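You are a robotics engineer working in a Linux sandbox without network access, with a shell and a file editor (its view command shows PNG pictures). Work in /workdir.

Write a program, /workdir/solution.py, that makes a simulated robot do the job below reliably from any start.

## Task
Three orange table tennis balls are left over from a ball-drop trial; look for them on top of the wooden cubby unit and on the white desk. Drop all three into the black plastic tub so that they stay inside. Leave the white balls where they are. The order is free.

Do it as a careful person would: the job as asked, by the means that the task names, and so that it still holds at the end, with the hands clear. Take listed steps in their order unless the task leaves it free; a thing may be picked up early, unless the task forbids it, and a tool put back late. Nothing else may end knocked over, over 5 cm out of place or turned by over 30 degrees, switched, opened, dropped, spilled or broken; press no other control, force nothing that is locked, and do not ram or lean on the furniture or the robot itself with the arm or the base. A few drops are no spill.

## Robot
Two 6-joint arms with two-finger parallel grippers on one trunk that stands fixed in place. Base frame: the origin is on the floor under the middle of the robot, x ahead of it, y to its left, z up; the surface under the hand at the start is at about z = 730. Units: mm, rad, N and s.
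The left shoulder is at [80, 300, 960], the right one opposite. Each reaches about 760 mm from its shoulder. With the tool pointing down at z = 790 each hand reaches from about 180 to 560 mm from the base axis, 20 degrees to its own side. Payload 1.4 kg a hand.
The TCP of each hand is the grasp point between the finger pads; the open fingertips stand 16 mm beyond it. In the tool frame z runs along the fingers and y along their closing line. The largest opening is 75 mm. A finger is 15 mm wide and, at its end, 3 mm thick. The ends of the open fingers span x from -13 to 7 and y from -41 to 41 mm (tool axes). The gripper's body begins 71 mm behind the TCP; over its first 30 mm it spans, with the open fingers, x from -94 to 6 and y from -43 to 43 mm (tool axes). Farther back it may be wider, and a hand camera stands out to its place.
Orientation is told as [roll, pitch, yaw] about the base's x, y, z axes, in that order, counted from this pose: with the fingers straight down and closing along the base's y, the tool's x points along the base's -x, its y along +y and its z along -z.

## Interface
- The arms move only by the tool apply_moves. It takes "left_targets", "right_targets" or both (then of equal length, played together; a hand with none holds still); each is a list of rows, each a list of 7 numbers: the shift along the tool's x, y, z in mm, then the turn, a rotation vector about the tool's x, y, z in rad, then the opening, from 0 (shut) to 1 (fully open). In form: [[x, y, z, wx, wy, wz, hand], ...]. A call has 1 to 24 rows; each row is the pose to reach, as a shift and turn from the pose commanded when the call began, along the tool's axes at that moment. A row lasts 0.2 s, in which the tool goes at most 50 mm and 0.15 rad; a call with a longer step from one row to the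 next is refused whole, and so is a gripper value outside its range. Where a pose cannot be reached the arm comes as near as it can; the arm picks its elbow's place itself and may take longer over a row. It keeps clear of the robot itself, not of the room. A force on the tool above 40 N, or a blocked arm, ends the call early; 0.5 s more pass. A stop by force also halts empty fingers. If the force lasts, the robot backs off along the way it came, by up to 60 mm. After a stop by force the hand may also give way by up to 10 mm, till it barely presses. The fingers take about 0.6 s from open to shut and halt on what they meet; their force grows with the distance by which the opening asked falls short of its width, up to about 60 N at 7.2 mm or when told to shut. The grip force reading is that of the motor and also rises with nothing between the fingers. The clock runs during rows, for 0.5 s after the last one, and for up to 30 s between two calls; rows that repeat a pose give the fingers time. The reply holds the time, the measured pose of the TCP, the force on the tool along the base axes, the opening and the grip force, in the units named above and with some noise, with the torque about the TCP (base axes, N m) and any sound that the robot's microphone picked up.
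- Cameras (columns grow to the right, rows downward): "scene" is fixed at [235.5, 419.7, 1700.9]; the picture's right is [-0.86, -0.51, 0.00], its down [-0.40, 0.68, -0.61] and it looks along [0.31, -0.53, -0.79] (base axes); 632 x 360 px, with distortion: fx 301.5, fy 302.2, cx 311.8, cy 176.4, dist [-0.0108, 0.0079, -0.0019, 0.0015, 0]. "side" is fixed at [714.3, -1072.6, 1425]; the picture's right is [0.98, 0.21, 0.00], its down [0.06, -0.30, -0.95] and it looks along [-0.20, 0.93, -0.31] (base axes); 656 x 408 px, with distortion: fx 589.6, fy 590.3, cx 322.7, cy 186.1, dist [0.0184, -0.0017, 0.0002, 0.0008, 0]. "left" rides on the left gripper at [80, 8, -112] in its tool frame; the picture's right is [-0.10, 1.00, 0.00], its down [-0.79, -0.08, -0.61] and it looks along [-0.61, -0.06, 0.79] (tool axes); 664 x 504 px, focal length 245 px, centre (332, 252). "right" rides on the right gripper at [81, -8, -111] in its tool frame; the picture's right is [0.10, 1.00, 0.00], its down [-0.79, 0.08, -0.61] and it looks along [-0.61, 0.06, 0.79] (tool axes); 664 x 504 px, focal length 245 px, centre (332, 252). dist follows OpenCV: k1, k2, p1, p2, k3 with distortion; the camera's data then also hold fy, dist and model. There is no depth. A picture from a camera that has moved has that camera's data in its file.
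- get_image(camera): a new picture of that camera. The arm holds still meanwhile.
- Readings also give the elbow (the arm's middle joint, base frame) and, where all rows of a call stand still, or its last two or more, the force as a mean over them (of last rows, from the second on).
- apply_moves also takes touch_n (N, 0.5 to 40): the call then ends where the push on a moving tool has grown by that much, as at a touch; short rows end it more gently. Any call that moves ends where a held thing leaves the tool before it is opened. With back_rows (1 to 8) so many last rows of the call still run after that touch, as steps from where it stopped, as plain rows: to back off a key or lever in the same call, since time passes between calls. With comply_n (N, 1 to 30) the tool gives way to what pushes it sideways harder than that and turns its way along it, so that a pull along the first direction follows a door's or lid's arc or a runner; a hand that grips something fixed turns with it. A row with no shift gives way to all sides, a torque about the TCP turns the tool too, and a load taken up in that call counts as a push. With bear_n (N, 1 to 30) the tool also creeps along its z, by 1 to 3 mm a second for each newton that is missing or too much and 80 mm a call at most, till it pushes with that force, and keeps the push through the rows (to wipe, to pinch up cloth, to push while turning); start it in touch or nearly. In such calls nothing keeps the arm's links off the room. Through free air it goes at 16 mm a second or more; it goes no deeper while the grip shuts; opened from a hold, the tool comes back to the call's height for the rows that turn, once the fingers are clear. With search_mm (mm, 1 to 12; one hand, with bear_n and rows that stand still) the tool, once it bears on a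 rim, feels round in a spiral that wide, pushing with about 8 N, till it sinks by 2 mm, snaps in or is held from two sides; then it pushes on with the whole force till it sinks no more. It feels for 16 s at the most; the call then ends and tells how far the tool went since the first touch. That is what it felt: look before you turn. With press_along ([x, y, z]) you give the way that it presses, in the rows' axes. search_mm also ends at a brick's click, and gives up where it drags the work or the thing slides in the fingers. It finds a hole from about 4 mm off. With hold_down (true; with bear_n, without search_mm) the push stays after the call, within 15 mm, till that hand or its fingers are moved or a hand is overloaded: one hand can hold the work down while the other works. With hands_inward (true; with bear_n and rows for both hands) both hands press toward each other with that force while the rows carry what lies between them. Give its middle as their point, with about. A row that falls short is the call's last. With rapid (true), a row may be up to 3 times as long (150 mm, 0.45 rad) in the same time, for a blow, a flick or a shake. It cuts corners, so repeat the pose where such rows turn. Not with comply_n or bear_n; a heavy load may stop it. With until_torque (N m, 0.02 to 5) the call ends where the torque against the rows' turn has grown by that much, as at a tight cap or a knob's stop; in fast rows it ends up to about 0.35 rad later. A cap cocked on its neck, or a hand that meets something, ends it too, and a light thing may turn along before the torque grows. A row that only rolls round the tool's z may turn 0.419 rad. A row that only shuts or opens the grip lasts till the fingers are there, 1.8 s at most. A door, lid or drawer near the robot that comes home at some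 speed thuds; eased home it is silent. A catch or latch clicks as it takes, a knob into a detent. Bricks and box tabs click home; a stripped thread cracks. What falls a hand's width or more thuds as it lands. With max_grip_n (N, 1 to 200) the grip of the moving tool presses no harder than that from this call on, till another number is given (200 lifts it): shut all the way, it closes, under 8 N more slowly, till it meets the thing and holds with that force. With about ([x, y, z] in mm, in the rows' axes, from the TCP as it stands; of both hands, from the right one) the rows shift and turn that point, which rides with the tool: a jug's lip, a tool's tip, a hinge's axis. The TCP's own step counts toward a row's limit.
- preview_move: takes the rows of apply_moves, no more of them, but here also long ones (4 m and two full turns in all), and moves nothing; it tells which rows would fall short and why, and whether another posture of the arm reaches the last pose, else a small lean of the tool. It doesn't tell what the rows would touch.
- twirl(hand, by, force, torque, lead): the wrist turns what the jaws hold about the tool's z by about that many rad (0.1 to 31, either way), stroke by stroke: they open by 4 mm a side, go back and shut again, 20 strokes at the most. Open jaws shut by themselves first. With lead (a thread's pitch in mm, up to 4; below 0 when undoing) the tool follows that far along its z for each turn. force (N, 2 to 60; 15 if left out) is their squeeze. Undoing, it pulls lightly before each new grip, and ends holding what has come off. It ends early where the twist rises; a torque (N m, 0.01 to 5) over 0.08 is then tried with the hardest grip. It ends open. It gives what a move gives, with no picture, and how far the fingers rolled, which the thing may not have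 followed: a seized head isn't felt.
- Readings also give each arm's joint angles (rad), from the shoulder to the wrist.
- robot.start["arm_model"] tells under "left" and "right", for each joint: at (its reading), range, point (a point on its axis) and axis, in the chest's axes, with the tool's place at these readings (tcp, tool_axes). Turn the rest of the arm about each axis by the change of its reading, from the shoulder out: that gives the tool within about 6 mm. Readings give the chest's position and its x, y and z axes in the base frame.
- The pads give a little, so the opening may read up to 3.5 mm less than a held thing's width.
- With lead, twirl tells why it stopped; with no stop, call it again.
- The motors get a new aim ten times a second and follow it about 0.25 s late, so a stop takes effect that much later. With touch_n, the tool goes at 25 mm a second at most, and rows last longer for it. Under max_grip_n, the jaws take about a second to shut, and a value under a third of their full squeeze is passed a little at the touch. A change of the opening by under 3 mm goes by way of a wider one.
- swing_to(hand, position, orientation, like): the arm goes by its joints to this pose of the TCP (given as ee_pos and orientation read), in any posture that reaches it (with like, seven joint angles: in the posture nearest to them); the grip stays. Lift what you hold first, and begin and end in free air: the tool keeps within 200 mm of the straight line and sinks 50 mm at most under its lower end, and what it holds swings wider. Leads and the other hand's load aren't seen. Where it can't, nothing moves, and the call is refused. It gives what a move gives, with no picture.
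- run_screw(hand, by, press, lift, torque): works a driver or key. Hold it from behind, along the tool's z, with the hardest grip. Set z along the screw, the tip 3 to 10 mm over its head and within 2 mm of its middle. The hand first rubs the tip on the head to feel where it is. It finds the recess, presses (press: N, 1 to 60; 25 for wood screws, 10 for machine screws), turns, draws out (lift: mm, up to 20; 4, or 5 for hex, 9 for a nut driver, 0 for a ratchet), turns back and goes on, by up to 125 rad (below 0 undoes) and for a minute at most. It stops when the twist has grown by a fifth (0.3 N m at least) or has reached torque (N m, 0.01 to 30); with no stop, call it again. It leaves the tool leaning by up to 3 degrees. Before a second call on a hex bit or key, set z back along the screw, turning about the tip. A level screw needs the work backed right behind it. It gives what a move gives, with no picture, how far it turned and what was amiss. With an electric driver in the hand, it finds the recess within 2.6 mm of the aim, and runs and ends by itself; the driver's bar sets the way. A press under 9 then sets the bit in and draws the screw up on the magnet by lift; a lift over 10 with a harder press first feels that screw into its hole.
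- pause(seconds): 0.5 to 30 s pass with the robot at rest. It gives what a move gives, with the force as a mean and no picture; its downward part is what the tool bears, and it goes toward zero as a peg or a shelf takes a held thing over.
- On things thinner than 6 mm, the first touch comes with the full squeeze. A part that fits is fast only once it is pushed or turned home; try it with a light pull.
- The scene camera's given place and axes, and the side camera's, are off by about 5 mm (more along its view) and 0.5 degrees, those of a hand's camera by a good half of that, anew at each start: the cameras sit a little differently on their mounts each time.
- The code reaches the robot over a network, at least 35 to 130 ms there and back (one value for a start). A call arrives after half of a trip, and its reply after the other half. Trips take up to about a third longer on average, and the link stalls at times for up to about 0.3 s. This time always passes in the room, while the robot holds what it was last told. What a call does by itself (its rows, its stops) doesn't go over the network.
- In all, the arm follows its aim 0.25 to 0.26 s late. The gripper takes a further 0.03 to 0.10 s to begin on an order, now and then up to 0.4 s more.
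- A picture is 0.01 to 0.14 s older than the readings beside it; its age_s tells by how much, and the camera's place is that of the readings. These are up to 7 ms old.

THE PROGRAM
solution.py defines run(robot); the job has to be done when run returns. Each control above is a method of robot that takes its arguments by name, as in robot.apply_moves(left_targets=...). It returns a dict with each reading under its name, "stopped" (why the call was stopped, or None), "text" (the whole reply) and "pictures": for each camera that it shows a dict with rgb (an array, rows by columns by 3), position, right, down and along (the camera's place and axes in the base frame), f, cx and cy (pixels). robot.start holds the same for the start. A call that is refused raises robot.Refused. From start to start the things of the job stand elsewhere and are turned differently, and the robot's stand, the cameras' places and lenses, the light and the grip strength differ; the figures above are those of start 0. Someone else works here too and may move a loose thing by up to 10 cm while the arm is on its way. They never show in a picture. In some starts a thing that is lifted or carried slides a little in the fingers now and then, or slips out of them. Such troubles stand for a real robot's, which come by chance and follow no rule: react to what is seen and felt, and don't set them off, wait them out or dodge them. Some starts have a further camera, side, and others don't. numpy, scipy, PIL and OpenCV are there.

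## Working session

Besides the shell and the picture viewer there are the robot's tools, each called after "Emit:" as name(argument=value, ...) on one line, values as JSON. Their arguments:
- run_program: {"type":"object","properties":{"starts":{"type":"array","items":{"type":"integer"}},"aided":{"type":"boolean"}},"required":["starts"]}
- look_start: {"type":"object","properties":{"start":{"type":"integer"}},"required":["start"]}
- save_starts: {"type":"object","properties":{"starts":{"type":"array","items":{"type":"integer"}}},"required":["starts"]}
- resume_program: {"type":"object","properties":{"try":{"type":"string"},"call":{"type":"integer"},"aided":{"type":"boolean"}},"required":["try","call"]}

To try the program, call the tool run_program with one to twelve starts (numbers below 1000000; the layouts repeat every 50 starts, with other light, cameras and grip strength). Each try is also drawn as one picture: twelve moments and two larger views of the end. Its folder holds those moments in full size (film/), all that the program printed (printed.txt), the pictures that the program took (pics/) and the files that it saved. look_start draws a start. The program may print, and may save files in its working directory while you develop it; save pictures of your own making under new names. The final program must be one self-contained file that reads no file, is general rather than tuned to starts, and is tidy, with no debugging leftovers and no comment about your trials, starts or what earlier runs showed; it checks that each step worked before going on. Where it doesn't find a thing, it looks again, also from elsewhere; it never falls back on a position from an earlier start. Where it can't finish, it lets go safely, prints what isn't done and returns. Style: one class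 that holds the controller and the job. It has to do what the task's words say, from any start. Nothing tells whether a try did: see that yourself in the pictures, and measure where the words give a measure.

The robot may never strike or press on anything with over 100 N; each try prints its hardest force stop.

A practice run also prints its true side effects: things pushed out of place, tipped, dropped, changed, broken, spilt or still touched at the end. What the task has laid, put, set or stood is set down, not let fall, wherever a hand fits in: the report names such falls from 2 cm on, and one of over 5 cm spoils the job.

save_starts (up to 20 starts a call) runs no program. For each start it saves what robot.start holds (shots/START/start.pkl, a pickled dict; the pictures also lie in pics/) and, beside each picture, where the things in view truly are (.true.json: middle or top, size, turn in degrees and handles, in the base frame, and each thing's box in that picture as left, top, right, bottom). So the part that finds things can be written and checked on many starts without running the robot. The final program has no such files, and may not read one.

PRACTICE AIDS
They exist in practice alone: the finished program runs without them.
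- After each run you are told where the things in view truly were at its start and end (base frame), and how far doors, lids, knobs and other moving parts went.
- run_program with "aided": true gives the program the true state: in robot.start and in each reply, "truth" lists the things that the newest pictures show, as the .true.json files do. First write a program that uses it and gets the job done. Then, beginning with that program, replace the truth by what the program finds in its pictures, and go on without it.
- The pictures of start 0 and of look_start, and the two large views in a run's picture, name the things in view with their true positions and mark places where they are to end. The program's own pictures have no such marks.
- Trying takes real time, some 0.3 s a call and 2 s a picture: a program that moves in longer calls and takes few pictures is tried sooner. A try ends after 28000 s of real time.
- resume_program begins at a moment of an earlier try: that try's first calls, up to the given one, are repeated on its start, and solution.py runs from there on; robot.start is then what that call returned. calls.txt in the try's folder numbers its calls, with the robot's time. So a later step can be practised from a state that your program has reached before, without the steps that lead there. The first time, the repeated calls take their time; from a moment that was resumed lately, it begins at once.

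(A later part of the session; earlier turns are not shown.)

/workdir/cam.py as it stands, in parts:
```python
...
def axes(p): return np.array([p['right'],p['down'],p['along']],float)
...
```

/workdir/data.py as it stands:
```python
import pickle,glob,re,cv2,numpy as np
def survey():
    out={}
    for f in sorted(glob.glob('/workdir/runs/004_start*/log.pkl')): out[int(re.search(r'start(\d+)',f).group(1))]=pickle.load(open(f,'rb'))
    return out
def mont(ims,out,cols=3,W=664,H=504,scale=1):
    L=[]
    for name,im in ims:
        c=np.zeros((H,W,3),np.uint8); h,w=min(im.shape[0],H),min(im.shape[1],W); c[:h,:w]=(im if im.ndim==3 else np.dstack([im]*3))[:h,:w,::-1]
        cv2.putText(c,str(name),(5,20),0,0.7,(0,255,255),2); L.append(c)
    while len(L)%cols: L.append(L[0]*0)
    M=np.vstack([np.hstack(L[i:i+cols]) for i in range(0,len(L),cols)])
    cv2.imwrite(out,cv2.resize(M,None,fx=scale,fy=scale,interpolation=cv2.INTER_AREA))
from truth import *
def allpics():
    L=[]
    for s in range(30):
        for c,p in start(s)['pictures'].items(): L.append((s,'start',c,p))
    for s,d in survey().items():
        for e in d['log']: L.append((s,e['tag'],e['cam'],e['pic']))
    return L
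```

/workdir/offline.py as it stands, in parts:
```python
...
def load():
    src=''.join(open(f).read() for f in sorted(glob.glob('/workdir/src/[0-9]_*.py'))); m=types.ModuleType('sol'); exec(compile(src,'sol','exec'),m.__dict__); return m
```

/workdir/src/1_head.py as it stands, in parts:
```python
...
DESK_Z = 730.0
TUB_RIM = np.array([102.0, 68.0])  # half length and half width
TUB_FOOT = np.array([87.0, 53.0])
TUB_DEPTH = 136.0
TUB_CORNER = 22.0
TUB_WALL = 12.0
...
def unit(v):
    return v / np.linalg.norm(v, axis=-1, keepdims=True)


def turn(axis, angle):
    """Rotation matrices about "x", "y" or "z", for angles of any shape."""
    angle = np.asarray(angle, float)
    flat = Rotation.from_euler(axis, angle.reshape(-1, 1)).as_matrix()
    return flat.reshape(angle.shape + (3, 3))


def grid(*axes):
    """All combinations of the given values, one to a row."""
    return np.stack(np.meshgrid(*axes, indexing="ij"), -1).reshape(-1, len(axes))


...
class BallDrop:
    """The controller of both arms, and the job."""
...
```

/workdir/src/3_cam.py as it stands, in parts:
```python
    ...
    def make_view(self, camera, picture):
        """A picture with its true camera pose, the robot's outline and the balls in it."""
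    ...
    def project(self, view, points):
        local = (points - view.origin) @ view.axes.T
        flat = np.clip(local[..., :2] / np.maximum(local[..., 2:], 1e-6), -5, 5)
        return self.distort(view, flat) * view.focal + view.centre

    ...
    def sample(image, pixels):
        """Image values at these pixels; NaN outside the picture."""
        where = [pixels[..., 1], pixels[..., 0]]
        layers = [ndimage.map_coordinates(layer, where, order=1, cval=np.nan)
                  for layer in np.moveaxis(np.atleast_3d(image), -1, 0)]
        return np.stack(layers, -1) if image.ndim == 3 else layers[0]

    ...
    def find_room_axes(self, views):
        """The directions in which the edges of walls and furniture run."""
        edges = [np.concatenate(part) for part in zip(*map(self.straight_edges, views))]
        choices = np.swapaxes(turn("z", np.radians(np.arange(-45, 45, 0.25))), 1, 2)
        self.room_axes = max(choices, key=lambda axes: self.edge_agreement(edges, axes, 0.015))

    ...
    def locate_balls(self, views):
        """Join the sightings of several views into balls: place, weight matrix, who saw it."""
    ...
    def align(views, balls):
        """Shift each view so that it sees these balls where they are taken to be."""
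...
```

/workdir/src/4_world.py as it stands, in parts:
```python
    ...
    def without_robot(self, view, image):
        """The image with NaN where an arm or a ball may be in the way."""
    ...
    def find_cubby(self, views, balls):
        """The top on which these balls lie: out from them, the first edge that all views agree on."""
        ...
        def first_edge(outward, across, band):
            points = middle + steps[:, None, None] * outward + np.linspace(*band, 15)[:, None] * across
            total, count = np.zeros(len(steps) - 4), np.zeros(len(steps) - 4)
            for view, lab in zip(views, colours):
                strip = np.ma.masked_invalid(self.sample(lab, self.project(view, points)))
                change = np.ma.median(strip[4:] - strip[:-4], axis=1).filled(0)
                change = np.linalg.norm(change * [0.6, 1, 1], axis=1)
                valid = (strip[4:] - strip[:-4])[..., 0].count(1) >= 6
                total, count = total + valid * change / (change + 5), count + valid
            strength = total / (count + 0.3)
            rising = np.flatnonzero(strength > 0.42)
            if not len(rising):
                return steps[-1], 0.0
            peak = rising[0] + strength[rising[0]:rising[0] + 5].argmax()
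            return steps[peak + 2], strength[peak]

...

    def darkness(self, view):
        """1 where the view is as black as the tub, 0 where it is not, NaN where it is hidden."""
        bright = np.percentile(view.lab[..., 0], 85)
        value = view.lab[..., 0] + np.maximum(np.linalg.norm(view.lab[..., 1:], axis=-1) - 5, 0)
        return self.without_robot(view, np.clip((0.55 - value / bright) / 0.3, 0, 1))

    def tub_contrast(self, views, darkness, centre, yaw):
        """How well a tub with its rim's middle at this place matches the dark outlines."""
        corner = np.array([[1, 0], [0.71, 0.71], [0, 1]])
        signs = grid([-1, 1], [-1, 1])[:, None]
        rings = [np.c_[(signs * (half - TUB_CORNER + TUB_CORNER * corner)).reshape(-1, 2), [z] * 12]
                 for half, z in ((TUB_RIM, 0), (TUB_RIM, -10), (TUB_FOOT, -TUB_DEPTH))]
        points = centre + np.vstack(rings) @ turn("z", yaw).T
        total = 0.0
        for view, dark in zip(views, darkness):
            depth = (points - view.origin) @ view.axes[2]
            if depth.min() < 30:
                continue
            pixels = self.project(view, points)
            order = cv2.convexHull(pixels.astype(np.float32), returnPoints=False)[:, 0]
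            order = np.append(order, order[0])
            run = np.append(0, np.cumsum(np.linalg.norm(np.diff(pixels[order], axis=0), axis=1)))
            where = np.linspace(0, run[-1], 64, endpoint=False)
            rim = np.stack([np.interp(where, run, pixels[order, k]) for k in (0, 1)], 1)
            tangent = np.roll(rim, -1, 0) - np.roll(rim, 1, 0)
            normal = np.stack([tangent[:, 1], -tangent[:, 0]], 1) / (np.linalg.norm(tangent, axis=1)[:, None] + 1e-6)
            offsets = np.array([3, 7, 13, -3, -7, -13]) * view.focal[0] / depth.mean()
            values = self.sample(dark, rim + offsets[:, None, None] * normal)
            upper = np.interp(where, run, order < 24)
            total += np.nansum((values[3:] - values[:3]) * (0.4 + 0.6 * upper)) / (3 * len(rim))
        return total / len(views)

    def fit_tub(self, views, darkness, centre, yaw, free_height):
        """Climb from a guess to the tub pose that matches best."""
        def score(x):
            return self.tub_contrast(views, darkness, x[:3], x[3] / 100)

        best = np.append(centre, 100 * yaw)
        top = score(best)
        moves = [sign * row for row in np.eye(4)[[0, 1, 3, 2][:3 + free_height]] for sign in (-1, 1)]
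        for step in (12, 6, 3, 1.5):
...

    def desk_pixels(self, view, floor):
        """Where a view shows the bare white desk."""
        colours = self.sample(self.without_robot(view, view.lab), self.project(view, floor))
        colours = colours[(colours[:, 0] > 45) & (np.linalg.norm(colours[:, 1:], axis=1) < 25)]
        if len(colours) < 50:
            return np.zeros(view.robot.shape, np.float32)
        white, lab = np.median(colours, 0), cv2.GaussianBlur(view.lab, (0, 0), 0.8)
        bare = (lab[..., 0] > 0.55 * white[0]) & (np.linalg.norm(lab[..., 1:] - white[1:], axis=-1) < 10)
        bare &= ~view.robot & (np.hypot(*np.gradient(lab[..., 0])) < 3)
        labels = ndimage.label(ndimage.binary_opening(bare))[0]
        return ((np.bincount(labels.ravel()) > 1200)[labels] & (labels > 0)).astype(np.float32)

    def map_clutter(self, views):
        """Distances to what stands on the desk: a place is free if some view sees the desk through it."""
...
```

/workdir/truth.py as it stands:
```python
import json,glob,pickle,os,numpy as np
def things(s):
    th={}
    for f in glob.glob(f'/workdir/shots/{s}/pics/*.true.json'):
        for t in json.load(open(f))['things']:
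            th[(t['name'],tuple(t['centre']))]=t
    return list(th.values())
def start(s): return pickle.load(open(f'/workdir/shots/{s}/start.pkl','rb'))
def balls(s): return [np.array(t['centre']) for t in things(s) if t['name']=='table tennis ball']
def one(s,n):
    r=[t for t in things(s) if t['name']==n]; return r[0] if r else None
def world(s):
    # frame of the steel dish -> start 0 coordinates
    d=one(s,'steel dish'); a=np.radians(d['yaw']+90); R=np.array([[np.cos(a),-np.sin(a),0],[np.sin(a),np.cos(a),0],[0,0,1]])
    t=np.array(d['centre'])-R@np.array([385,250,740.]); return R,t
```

View /workdir/tmp/a.png

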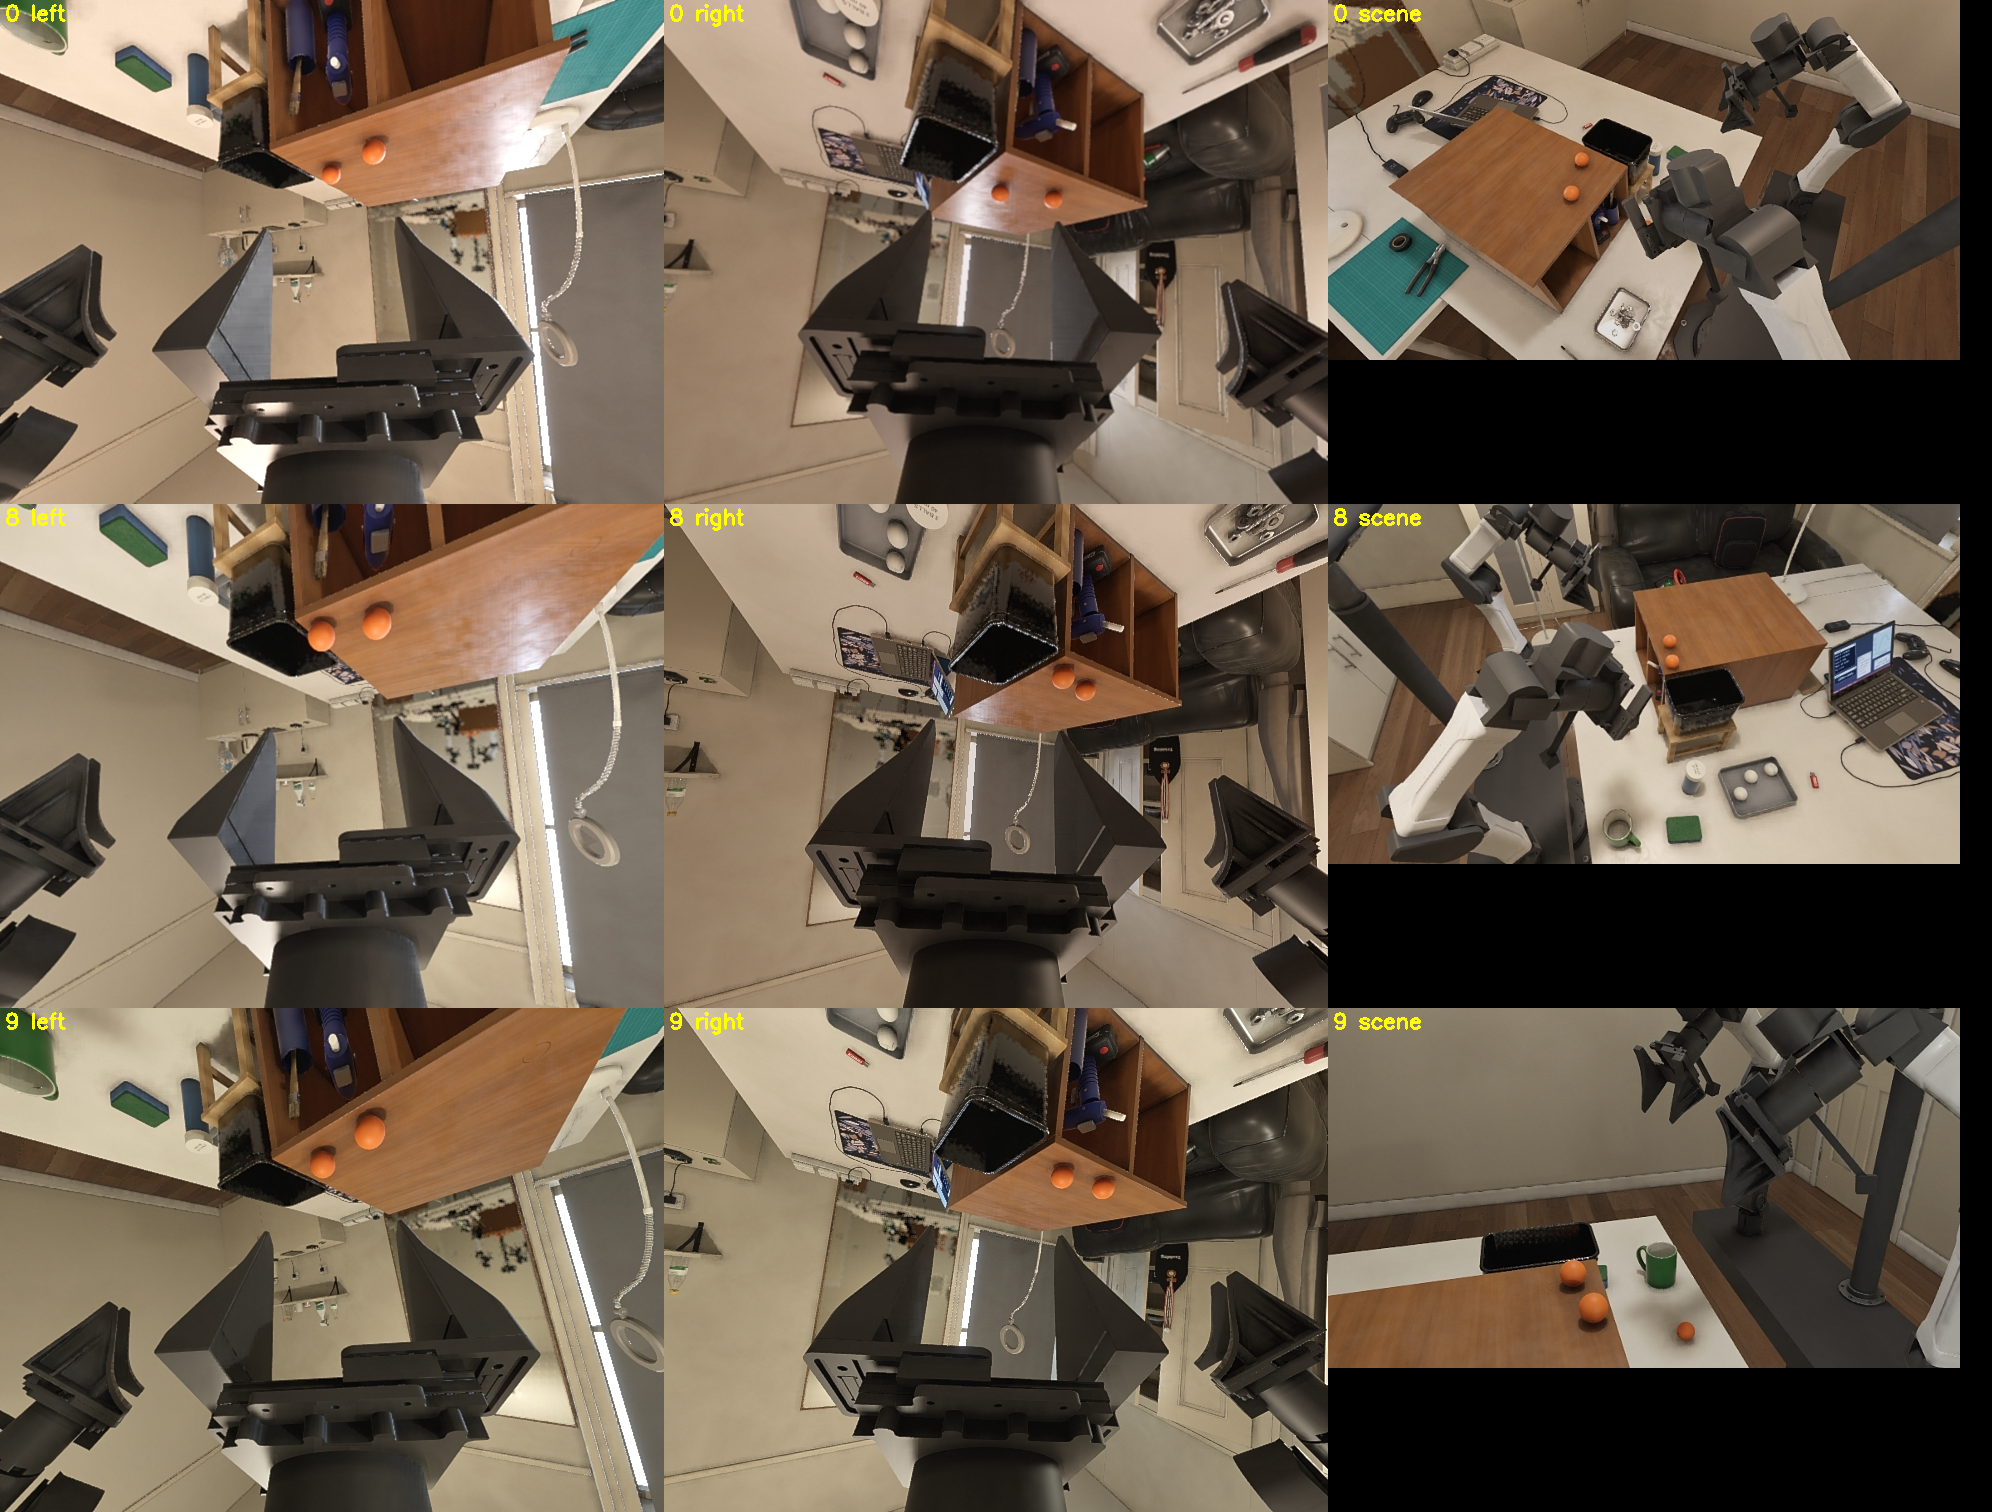

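```bash
cd /workdir && cat > prep.py <<'EOF'
from data import *; from offline import *; import time
def prep(S,s,d,noside=False):
    j=S.BallDrop(types.SimpleNamespace(start=d['start']))
    fx=[c for c in j.fixed_cameras if not(noside and c=='side')]
    F=[j.make_view(c,d['start']['pictures'][c]) for c in fx]; j.find_room_axes(F); V={}
    V0=[j.make_view(c,d['start']['pictures'][c]) for c in S.HANDS]
    for e in d['log']:
        if noside and e['cam']=='side': continue
        j.reading=e['read']; V[e['tag'],e['cam']]=j.make_view(e['cam'],e['pic'])
    top=[v for k,v in V.items() if k[0]=='high']; allv=top+[V['low','left'],V['low','right']]+V0
    B=j.locate_balls(allv)
    B=[b for b in B if len(b.seen)>1]; hi=[b for b in B if b.place[2]>950]; j.align(top,hi); j.balls=[b.place for b in B]
    return dict(j={k:v for k,v in j.__dict__.items() if k!='robot'},top=top,allv=allv,F=F,B=B,hi=hi,V=V)
def job(S,p):
    j=S.BallDrop.__new__(S.BallDrop); j.__dict__.update(p['j']); return j
if __name__=='__main__':
    S=load(); pickle.dump({s:prep(S,s,d) for s,d in survey().items()},open('tmp/prep.pkl','wb'))
EOF
time python prep.py
cat > t6.py <<'EOF'
from prep import *
S=load(); P=pickle.load(open('tmp/prep.pkl','rb')); L=[]
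for s in map(int,sys.argv[1:]):
    p=P[s]; j=job(S,p); tt=one(s,'plastic tub'); c=np.array(tt['centre'])+[0,0,68]; yaw=np.radians(tt['yaw']+90)
    # shift truth by ball error
    T=balls(s); e=np.mean([b.place-min(T,key=lambda x:np.linalg.norm(x-b.place)) for b in p['hi']],0); print(s,e.round(1),tt)
    c=c+e
    for v in p['top']:
        px=j.project(v,c-[0,0,50]); dist=(c-v.origin)@v.axes[2]; r=150*v.focal[0]/dist; k=250/r
        M=np.array([[k,0,250-k*px[0]],[0,k,250-k*px[1]]]); im=cv2.warpAffine(v.rgb,M,(500,500),flags=cv2.INTER_CUBIC); im=(255*(im/255.)**0.6).astype(np.uint8)
        a=np.linspace(0,2*np.pi,41)
        for half,z,col in((S.TUB_RIM,0,(0,255,0)),(S.TUB_FOOT,-136,(255,0,255))):
            q=np.c_[np.sign(np.cos(a))*(half[0]-22)+22*np.cos(a),np.sign(np.sin(a))*(half[1]-22)+22*np.sin(a),a*0+z]@S.turn('z',yaw).T+c
            cv2.polylines(im,[(j.project(v,q)@M[:,:2].T+M[:,2]).astype(np.int32)],1,col,1)
        L.append((f'{s} {v.camera}',im))
mont(L,'tmp/a.png',cols=4,W=500,H=500)
EOF
python t6.py 0 8 9
```

```text
0 [0.9 6.6 6.2] {'name': 'plastic tub', 'centre': [638.0, -133.0, 956.0], 'size': [136.0, 204.0, 136.0], 'yaw': -90.0, 'tilt': 0, 'foot_top_z': [888.0, 1024.0]}
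8 [ 0.4 -0.1  5.7] {'name': 'plastic tub', 'centre': [588.0, -33.0, 956.0], 'size': [136.0, 204.0, 136.0], 'yaw': -90.0, 'tilt': 0, 'foot_top_z': [888.0, 1024.0], 'box': [0, 417, 102, 504]}
9 [-0.1  1.6  4.7] {'name': 'plastic tub', 'centre': [588.0, -83.0, 956.0], 'size': [136.0, 204.0, 136.0], 'yaw': -90.0, 'tilt': 0, 'foot_top_z': [888.0, 1024.0], 'box': [0, 440, 88, 504]}
real	0m28.676s
user	0m34.358s
sys	0m12.112s
```

View /workdir/tmp/a.png

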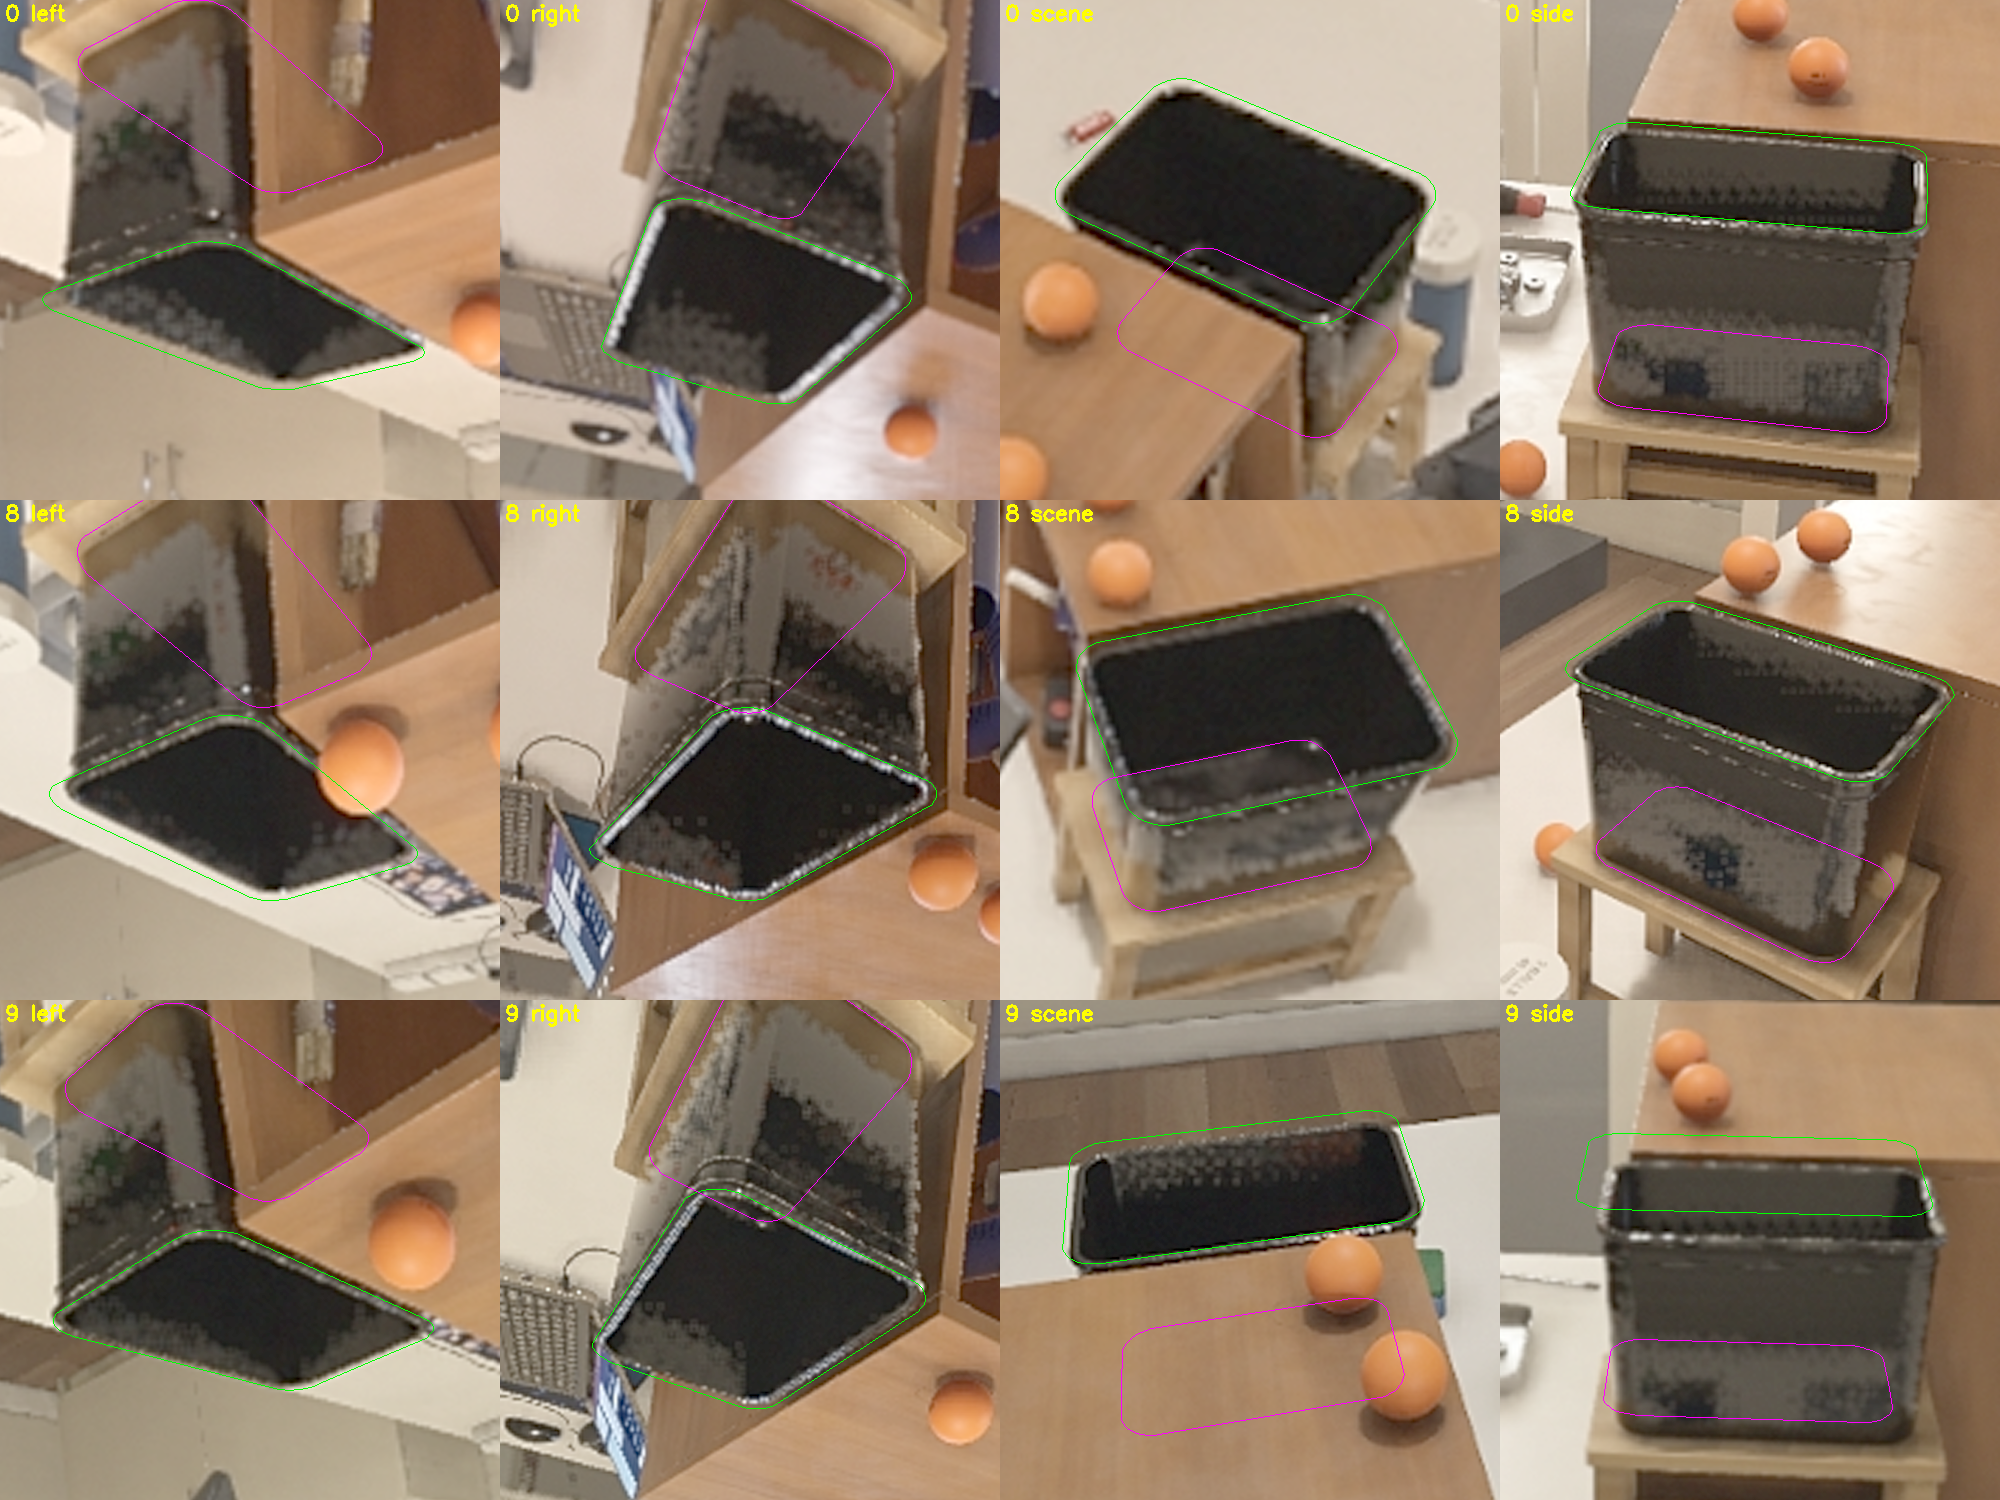

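```bash
cd /workdir && python - <<'EOF'
import re
s=open('src/4_world.py').read()
a=s.index('    def darkness'); b=s.index('    def desk_pixels')
new='''    def darkness(self, view):
        """1 where the view is as black as the tub's inside, 0 where it is bright, NaN where hidden."""
        bright = np.percentile(view.lab[..., 0], 85)
        value = view.lab[..., 0] + np.maximum(np.linalg.norm(view.lab[..., 1:], axis=-1) - 5, 0)
        return self.without_robot(view, np.clip(np.log(0.75 / (value / bright + 0.08)) / 2, 0, 1))

    def tub_contrast(self, views, darkness, centre, yaw):
        """How well a tub with its rim's middle at this place matches a dark mouth in the views."""
        half = TUB_MOUTH - TUB_CORNER
        angle = np.linspace(0, 2 * np.pi, 64, endpoint=False)
        circle = np.stack([np.cos(angle), np.sin(angle)], 1)
        ring = TUB_MOUTH * circle / np.abs(circle).max(1, keepdims=True)
        core = np.clip(ring, -half, half)
        points = centre + np.c_[core + TUB_CORNER * unit(ring - core), 0 * angle] @ turn("z", yaw).T
        total = 0.0
        for view, dark in zip(views, darkness):
            depth = (points - view.origin) @ view.axes[2]
            if depth.min() < 30 or view.origin[2] < centre[2] + 30:
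                continue
            rim = self.project(view, points)
            tangent = np.roll(rim, 1, 0) - np.roll(rim, -1, 0)
            normal = np.stack([tangent[:, 1], -tangent[:, 0]], 1) / (np.linalg.norm(tangent, axis=1)[:, None] + 1e-6)
            offsets = np.array([2, 5, 10, -2, -5, -10])[:, None] * view.focal[0] / depth
            values = self.sample(dark, rim + offsets[..., None] * normal)
            total += np.nansum(values[3:] - values[:3]) / (3 * len(rim))
        return total / len(views)

    def fit_tub(self, views, darkness, centre, yaw, free_height):
        """Climb from a guess to the tub pose that matches best."""
        def score(x):
            return self.tub_contrast(views, darkness, x[:3], x[3] / 100)

        best = np.append(centre, 100 * yaw)
        top = score(best)
        moves = grid([-1, 0, 1], [-1, 0, 1], [-1, 0, 1] if free_height else [0], [0])
        moves = np.vstack([moves, [0, 0, 0, -1], [0, 0, 0, 1]])
        for step in (12, 6, 3, 1.5):
            for _ in range(15):
                value, index = max((score(best + step * move), i) for i, move in enumerate(moves))
                if value <= top:
                    break
                top, best = value, best + step * moves[index]
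        return SimpleNamespace(centre=best[:3], yaw=best[3] / 100, score=top)

    def find_tub(self, views):
        """Sweep down for places that are black in every view, and fit the tub's mouth there."""
        darkness = [self.darkness(view) for view in views]
        xs, ys = np.arange(200, 1000, 12.0), np.arange(-650, 650, 12.0)
        guesses = []
        for z in np.arange(1150, DESK_Z + TUB_DEPTH - 20, -12.0):
            points = grid(xs, ys, [z])
            seen = np.array([self.sample(dark, self.project(view, points)) for view, dark in zip(views, darkness)])
            solid = np.nan_to_num(seen, nan=1.0).min(0) * (np.isfinite(seen).sum(0) >= 2)
            fill = ndimage.uniform_filter(solid.reshape(len(xs), len(ys)), 9).ravel()
            centre = points[fill > 0.85 * fill.max() - 1e-6]
            centre = centre[np.linalg.norm(centre - points[fill.argmax()], axis=1) < 120].mean(0)
            guesses.append(max((self.tub_contrast(views, darkness, centre, yaw), yaw, tuple(centre))
                               for yaw in np.radians(np.arange(0, 180, 15))))
        tub = max((self.fit_tub(views, darkness, centre, yaw, True) for _, yaw, centre in sorted(guesses)[-3:]),
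                  key=lambda fit: fit.score)
        return tub if tub.score > 0.12 else None

'''
open('src/4_world.py','w').write(s[:a]+new+s[b:])
h=open('src/1_head.py').read()
h=h.replace("TUB_FOOT =","TUB_MOUTH = np.array([94.0, 60.0])\nTUB_FOOT =").replace("TUB_CORNER = 22.0","TUB_CORNER = 16.0")
open('src/1_head.py','w').write(h)
EOF
cat > t7.py <<'EOF'
from prep import *
S=load(); P=pickle.load(open('tmp/prep.pkl','rb'))
if len(sys.argv)>1: S.TUB_MOUTH=np.array(eval(sys.argv[1]),float)
for s,p in P.items():
    j=job(S,p); tt=one(s,'plastic tub'); c=np.array(tt['centre'])+[0,0,68]
    T=balls(s); e=np.mean([b.place-min(T,key=lambda x:np.linalg.norm(x-b.place)) for b in p['hi']],0); c=c+e; o=''; t0=time.time()
    for vs in (p['top'],p['top'][:3],p['top'][:2]):
        tub=j.find_tub(vs)
        o+=' | None' if tub is None else f" | {(tub.centre-c).round().astype(int)} {(np.degrees(tub.yaw)-tt['yaw'])%180-90:.0f} {tub.score:.2f}"
    print(s,e.round(),o,round(time.time()-t0,1))
EOF
python t7.py
```

```text
0 [1. 7. 6.]  | [ 1 -1 -3] 0 0.54 | [ 5  0 -5] 0 0.56 | [ 8  0 -6] 0 0.57 3.1
1 [ 8.  2. -3.]  | [ 2  0 -3] 0 0.49 | [ 3  0 -3] 0 0.53 | [ 4  0 -3] 0 0.57 2.9
17 [6. 3. 1.]  | [-2 -1 -1] 0 0.38 | [ 1 -1 -2] 0 0.36 | [ 1 -1 -2] 0 0.54 2.9
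2 [1. 1. 4.]  | [ 1  1 -2] 1 0.50 | [ 1  2 -2] 0 0.52 | [ 5  3 -4] 0 0.52 3.1
20 [-0. -5.  4.]  | [ 1  1 -2] -0 0.45 | [ 0  1 -1] -0 0.46 | [ 0  1 -1] -0 0.51 3.0
25 [-1.  3. 11.]  | [ 1  0 -2] 0 0.36 | [ 3  1 -2] 0 0.46 | [ 3  2 -4] 0 0.53 3.3
28 [-2. -2.  7.]  | [ 0 -1 -1] 0 0.45 | [ 2  1 -3] 1 0.45 | [-3  1 -1] 1 0.38 2.8
3 [-1.  4.  3.]  | [ 0  2 -1] 0 0.51 | [ 2  2 -3] 0 0.59 | [ 4  2 -3] -1 0.59 2.7
4 [ 0. -3.  4.]  | [ 0  1 -1] -0 0.51 | [ 3  1 -1] 0 0.52 | [ 5  2 -3] 0 0.55 3.0
5 [-2.  2.  1.]  | [ 3  0 -3] -0 0.38 | [ 4 -1 -3] -0 0.41 | [ 5 -1 -4] -1 0.52 3.1
8 [ 0. -0.  6.]  | [ 0  2 -3] 0 0.51 | [ 3  2 -4] -1 0.51 | [ 5  2 -4] -0 0.54 3.2
9 [-0.  2.  5.]  | [ 0 -2 -2] -0 0.43 | [ 0 -1 -2] -1 0.54 | [-1 -1 -2] -1 0.54 3.0
```

```bash
cd /workdir && python - <<'EOF'
s=open('src/4_world.py').read()
s=s.replace("rising = np.flatnonzero(strength > 0.42)","rising = np.flatnonzero((strength > 0.42) & (steps[2:-2] > ((balls - middle) @ outward).max()))")
s=s.replace("return SimpleNamespace(centre=best[:3], yaw","return SimpleNamespace(centre=best[:3], yaw")
open('src/4_world.py','w').write(s)
EOF
cat > t8.py <<'EOF'
from prep import *
S=load(); P=pickle.load(open('tmp/prep.pkl','rb')); tiles=[]
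for s,p in P.items():
    j=job(S,p); R,t=world(s)
    T=balls(s); e=np.mean([b.place-min(T,key=lambda x:np.linalg.norm(x-b.place)) for b in p['hi']],0); o=''; t0=time.time()
    for vs in (p['top'],p['top'][:3],p['top'][:2]):
      for hi in ([p['hi']] if vs is not p['top'] else [p['hi'],p['hi'][:1]]):
        c=j.find_cubby(vs,np.array([b.place for b in hi]))
        if c is None: o+=' | None'; continue
        cs=np.array([(c.middle-e+np.array([a,b,0])@c.axes-t)@R for a in(c.low[0],c.high[0]) for b in(c.low[1],c.high[1])])
        o+=f" | {(np.r_[cs.min(0)[:2],cs.max(0)[:2]]-[548,-50,1080,350]).round().astype(int)} {c.score:.1f}"
    print(s,o,round(time.time()-t0,1))
    j.map_clutter(p['allv']+p['F'])
    H=(j.clutter<0).sum(2)[::-1,::-1]; im=cv2.applyColorMap((H*12).clip(0,255).astype(np.uint8),cv2.COLORMAP_JET); im=cv2.resize(im,None,fx=4,fy=4,interpolation=0)[:,:,::-1].copy()
    def px(q): return (int(4*(125-(q[1]+620)/10-.5)),int(4*(66-(q[0]-160)/10-.5)))
    for th in things(s):
        if th['name'] in('mug','ball tube','sponge','steel dish','table tennis ball','plastic tub','screwdriver'): cv2.circle(im,px(th['centre']),int(.2*max(th['size'][:2])),(255,255,255),1)
    tiles.append((s,im))
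mont(tiles,'tmp/a.png',cols=3,W=504,H=268)
EOF
python t8.py
```

```text
0  | [-2 -8  2  2] 2.8 | [-4 -6  2  1] 2.8 | [-2 -5 -2  2] 2.7 | [-2 -5 -2  2] 2.5 0.2
1  | [ 0 -8  2  0] 2.7 | [ 1 -8  6  0] 2.7 | [ 0 -8  8  0] 2.7 | [ 0 -2 14  0] 2.4 0.2
17  | [ 0 -3  2 -1] 2.8 | [-1 -5  4  0] 2.8 | [ 0 -3  2 -1] 2.6 | [ 0 -3  8  5] 2.6 0.2
2  | [ 4 -6 -6 -4] 2.8 | None | [ 1 -2 -6 -4] 2.8 | [ 1 -2 -6 -4] 2.7 0.2
20  | [-2 -6 -3 -2] 2.7 | [-3 -7 -1 -2] 2.6 | [-2 -6 -3 -2] 2.7 | [ 1 -6 -6 -2] 2.5 0.2
25  | [ 0 -6  4 -1] 2.3 | [-1 -3 -6 -1] 2.3 | [-3 -6  1 -1] 2.7 | [-3 -6  4 -1] 2.6 0.2
28  | [ 0 -6 -2  4] 2.7 | [ 0 -4  1  4] 2.6 | [ 0 -6 -5  1] 2.7 | [ 0 -6 -5  1] 2.5 0.2
3  | [ 0 -4 -4 -2] 2.7 | [ 0 -5 -4 -6] 2.7 | [ 0 -4 -4 -2] 2.7 | [ 0 -4  2 -2] 2.5 0.2
4  | [ 2 -6  1 -2] 2.8 | [ 3 -5  2  0] 2.8 | [ 2 -6  1 -2] 2.8 | [ 2 -6  1  2] 2.7 0.2
5  | [ 0 -5 -2 -6] 2.7 | [ 0 -6 -7 -7] 2.7 | [ 0 -5 -2 -6] 2.7 | [ 0 -5 -2 -6] 2.5 0.2
8  | [ 0 -6 -4 -7] 2.7 | None | [  0  -6  -4 -10] 2.8 | [  0  -6  -4 -10] 2.5 0.2Traceback (most recent call last):
  File "/workdir/t8.py", line 17, in <module>
    if th['name'] in('mug','ball tube','sponge','steel dish','table tennis ball','plastic tub','screwdriver'): cv2.circle(im,px(th['centre']),int(.2*max(th['size'][:2])),(255,255,255),1)
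                                                                                                                                                         ~~^^^^^^^^
KeyError: 'size'
```

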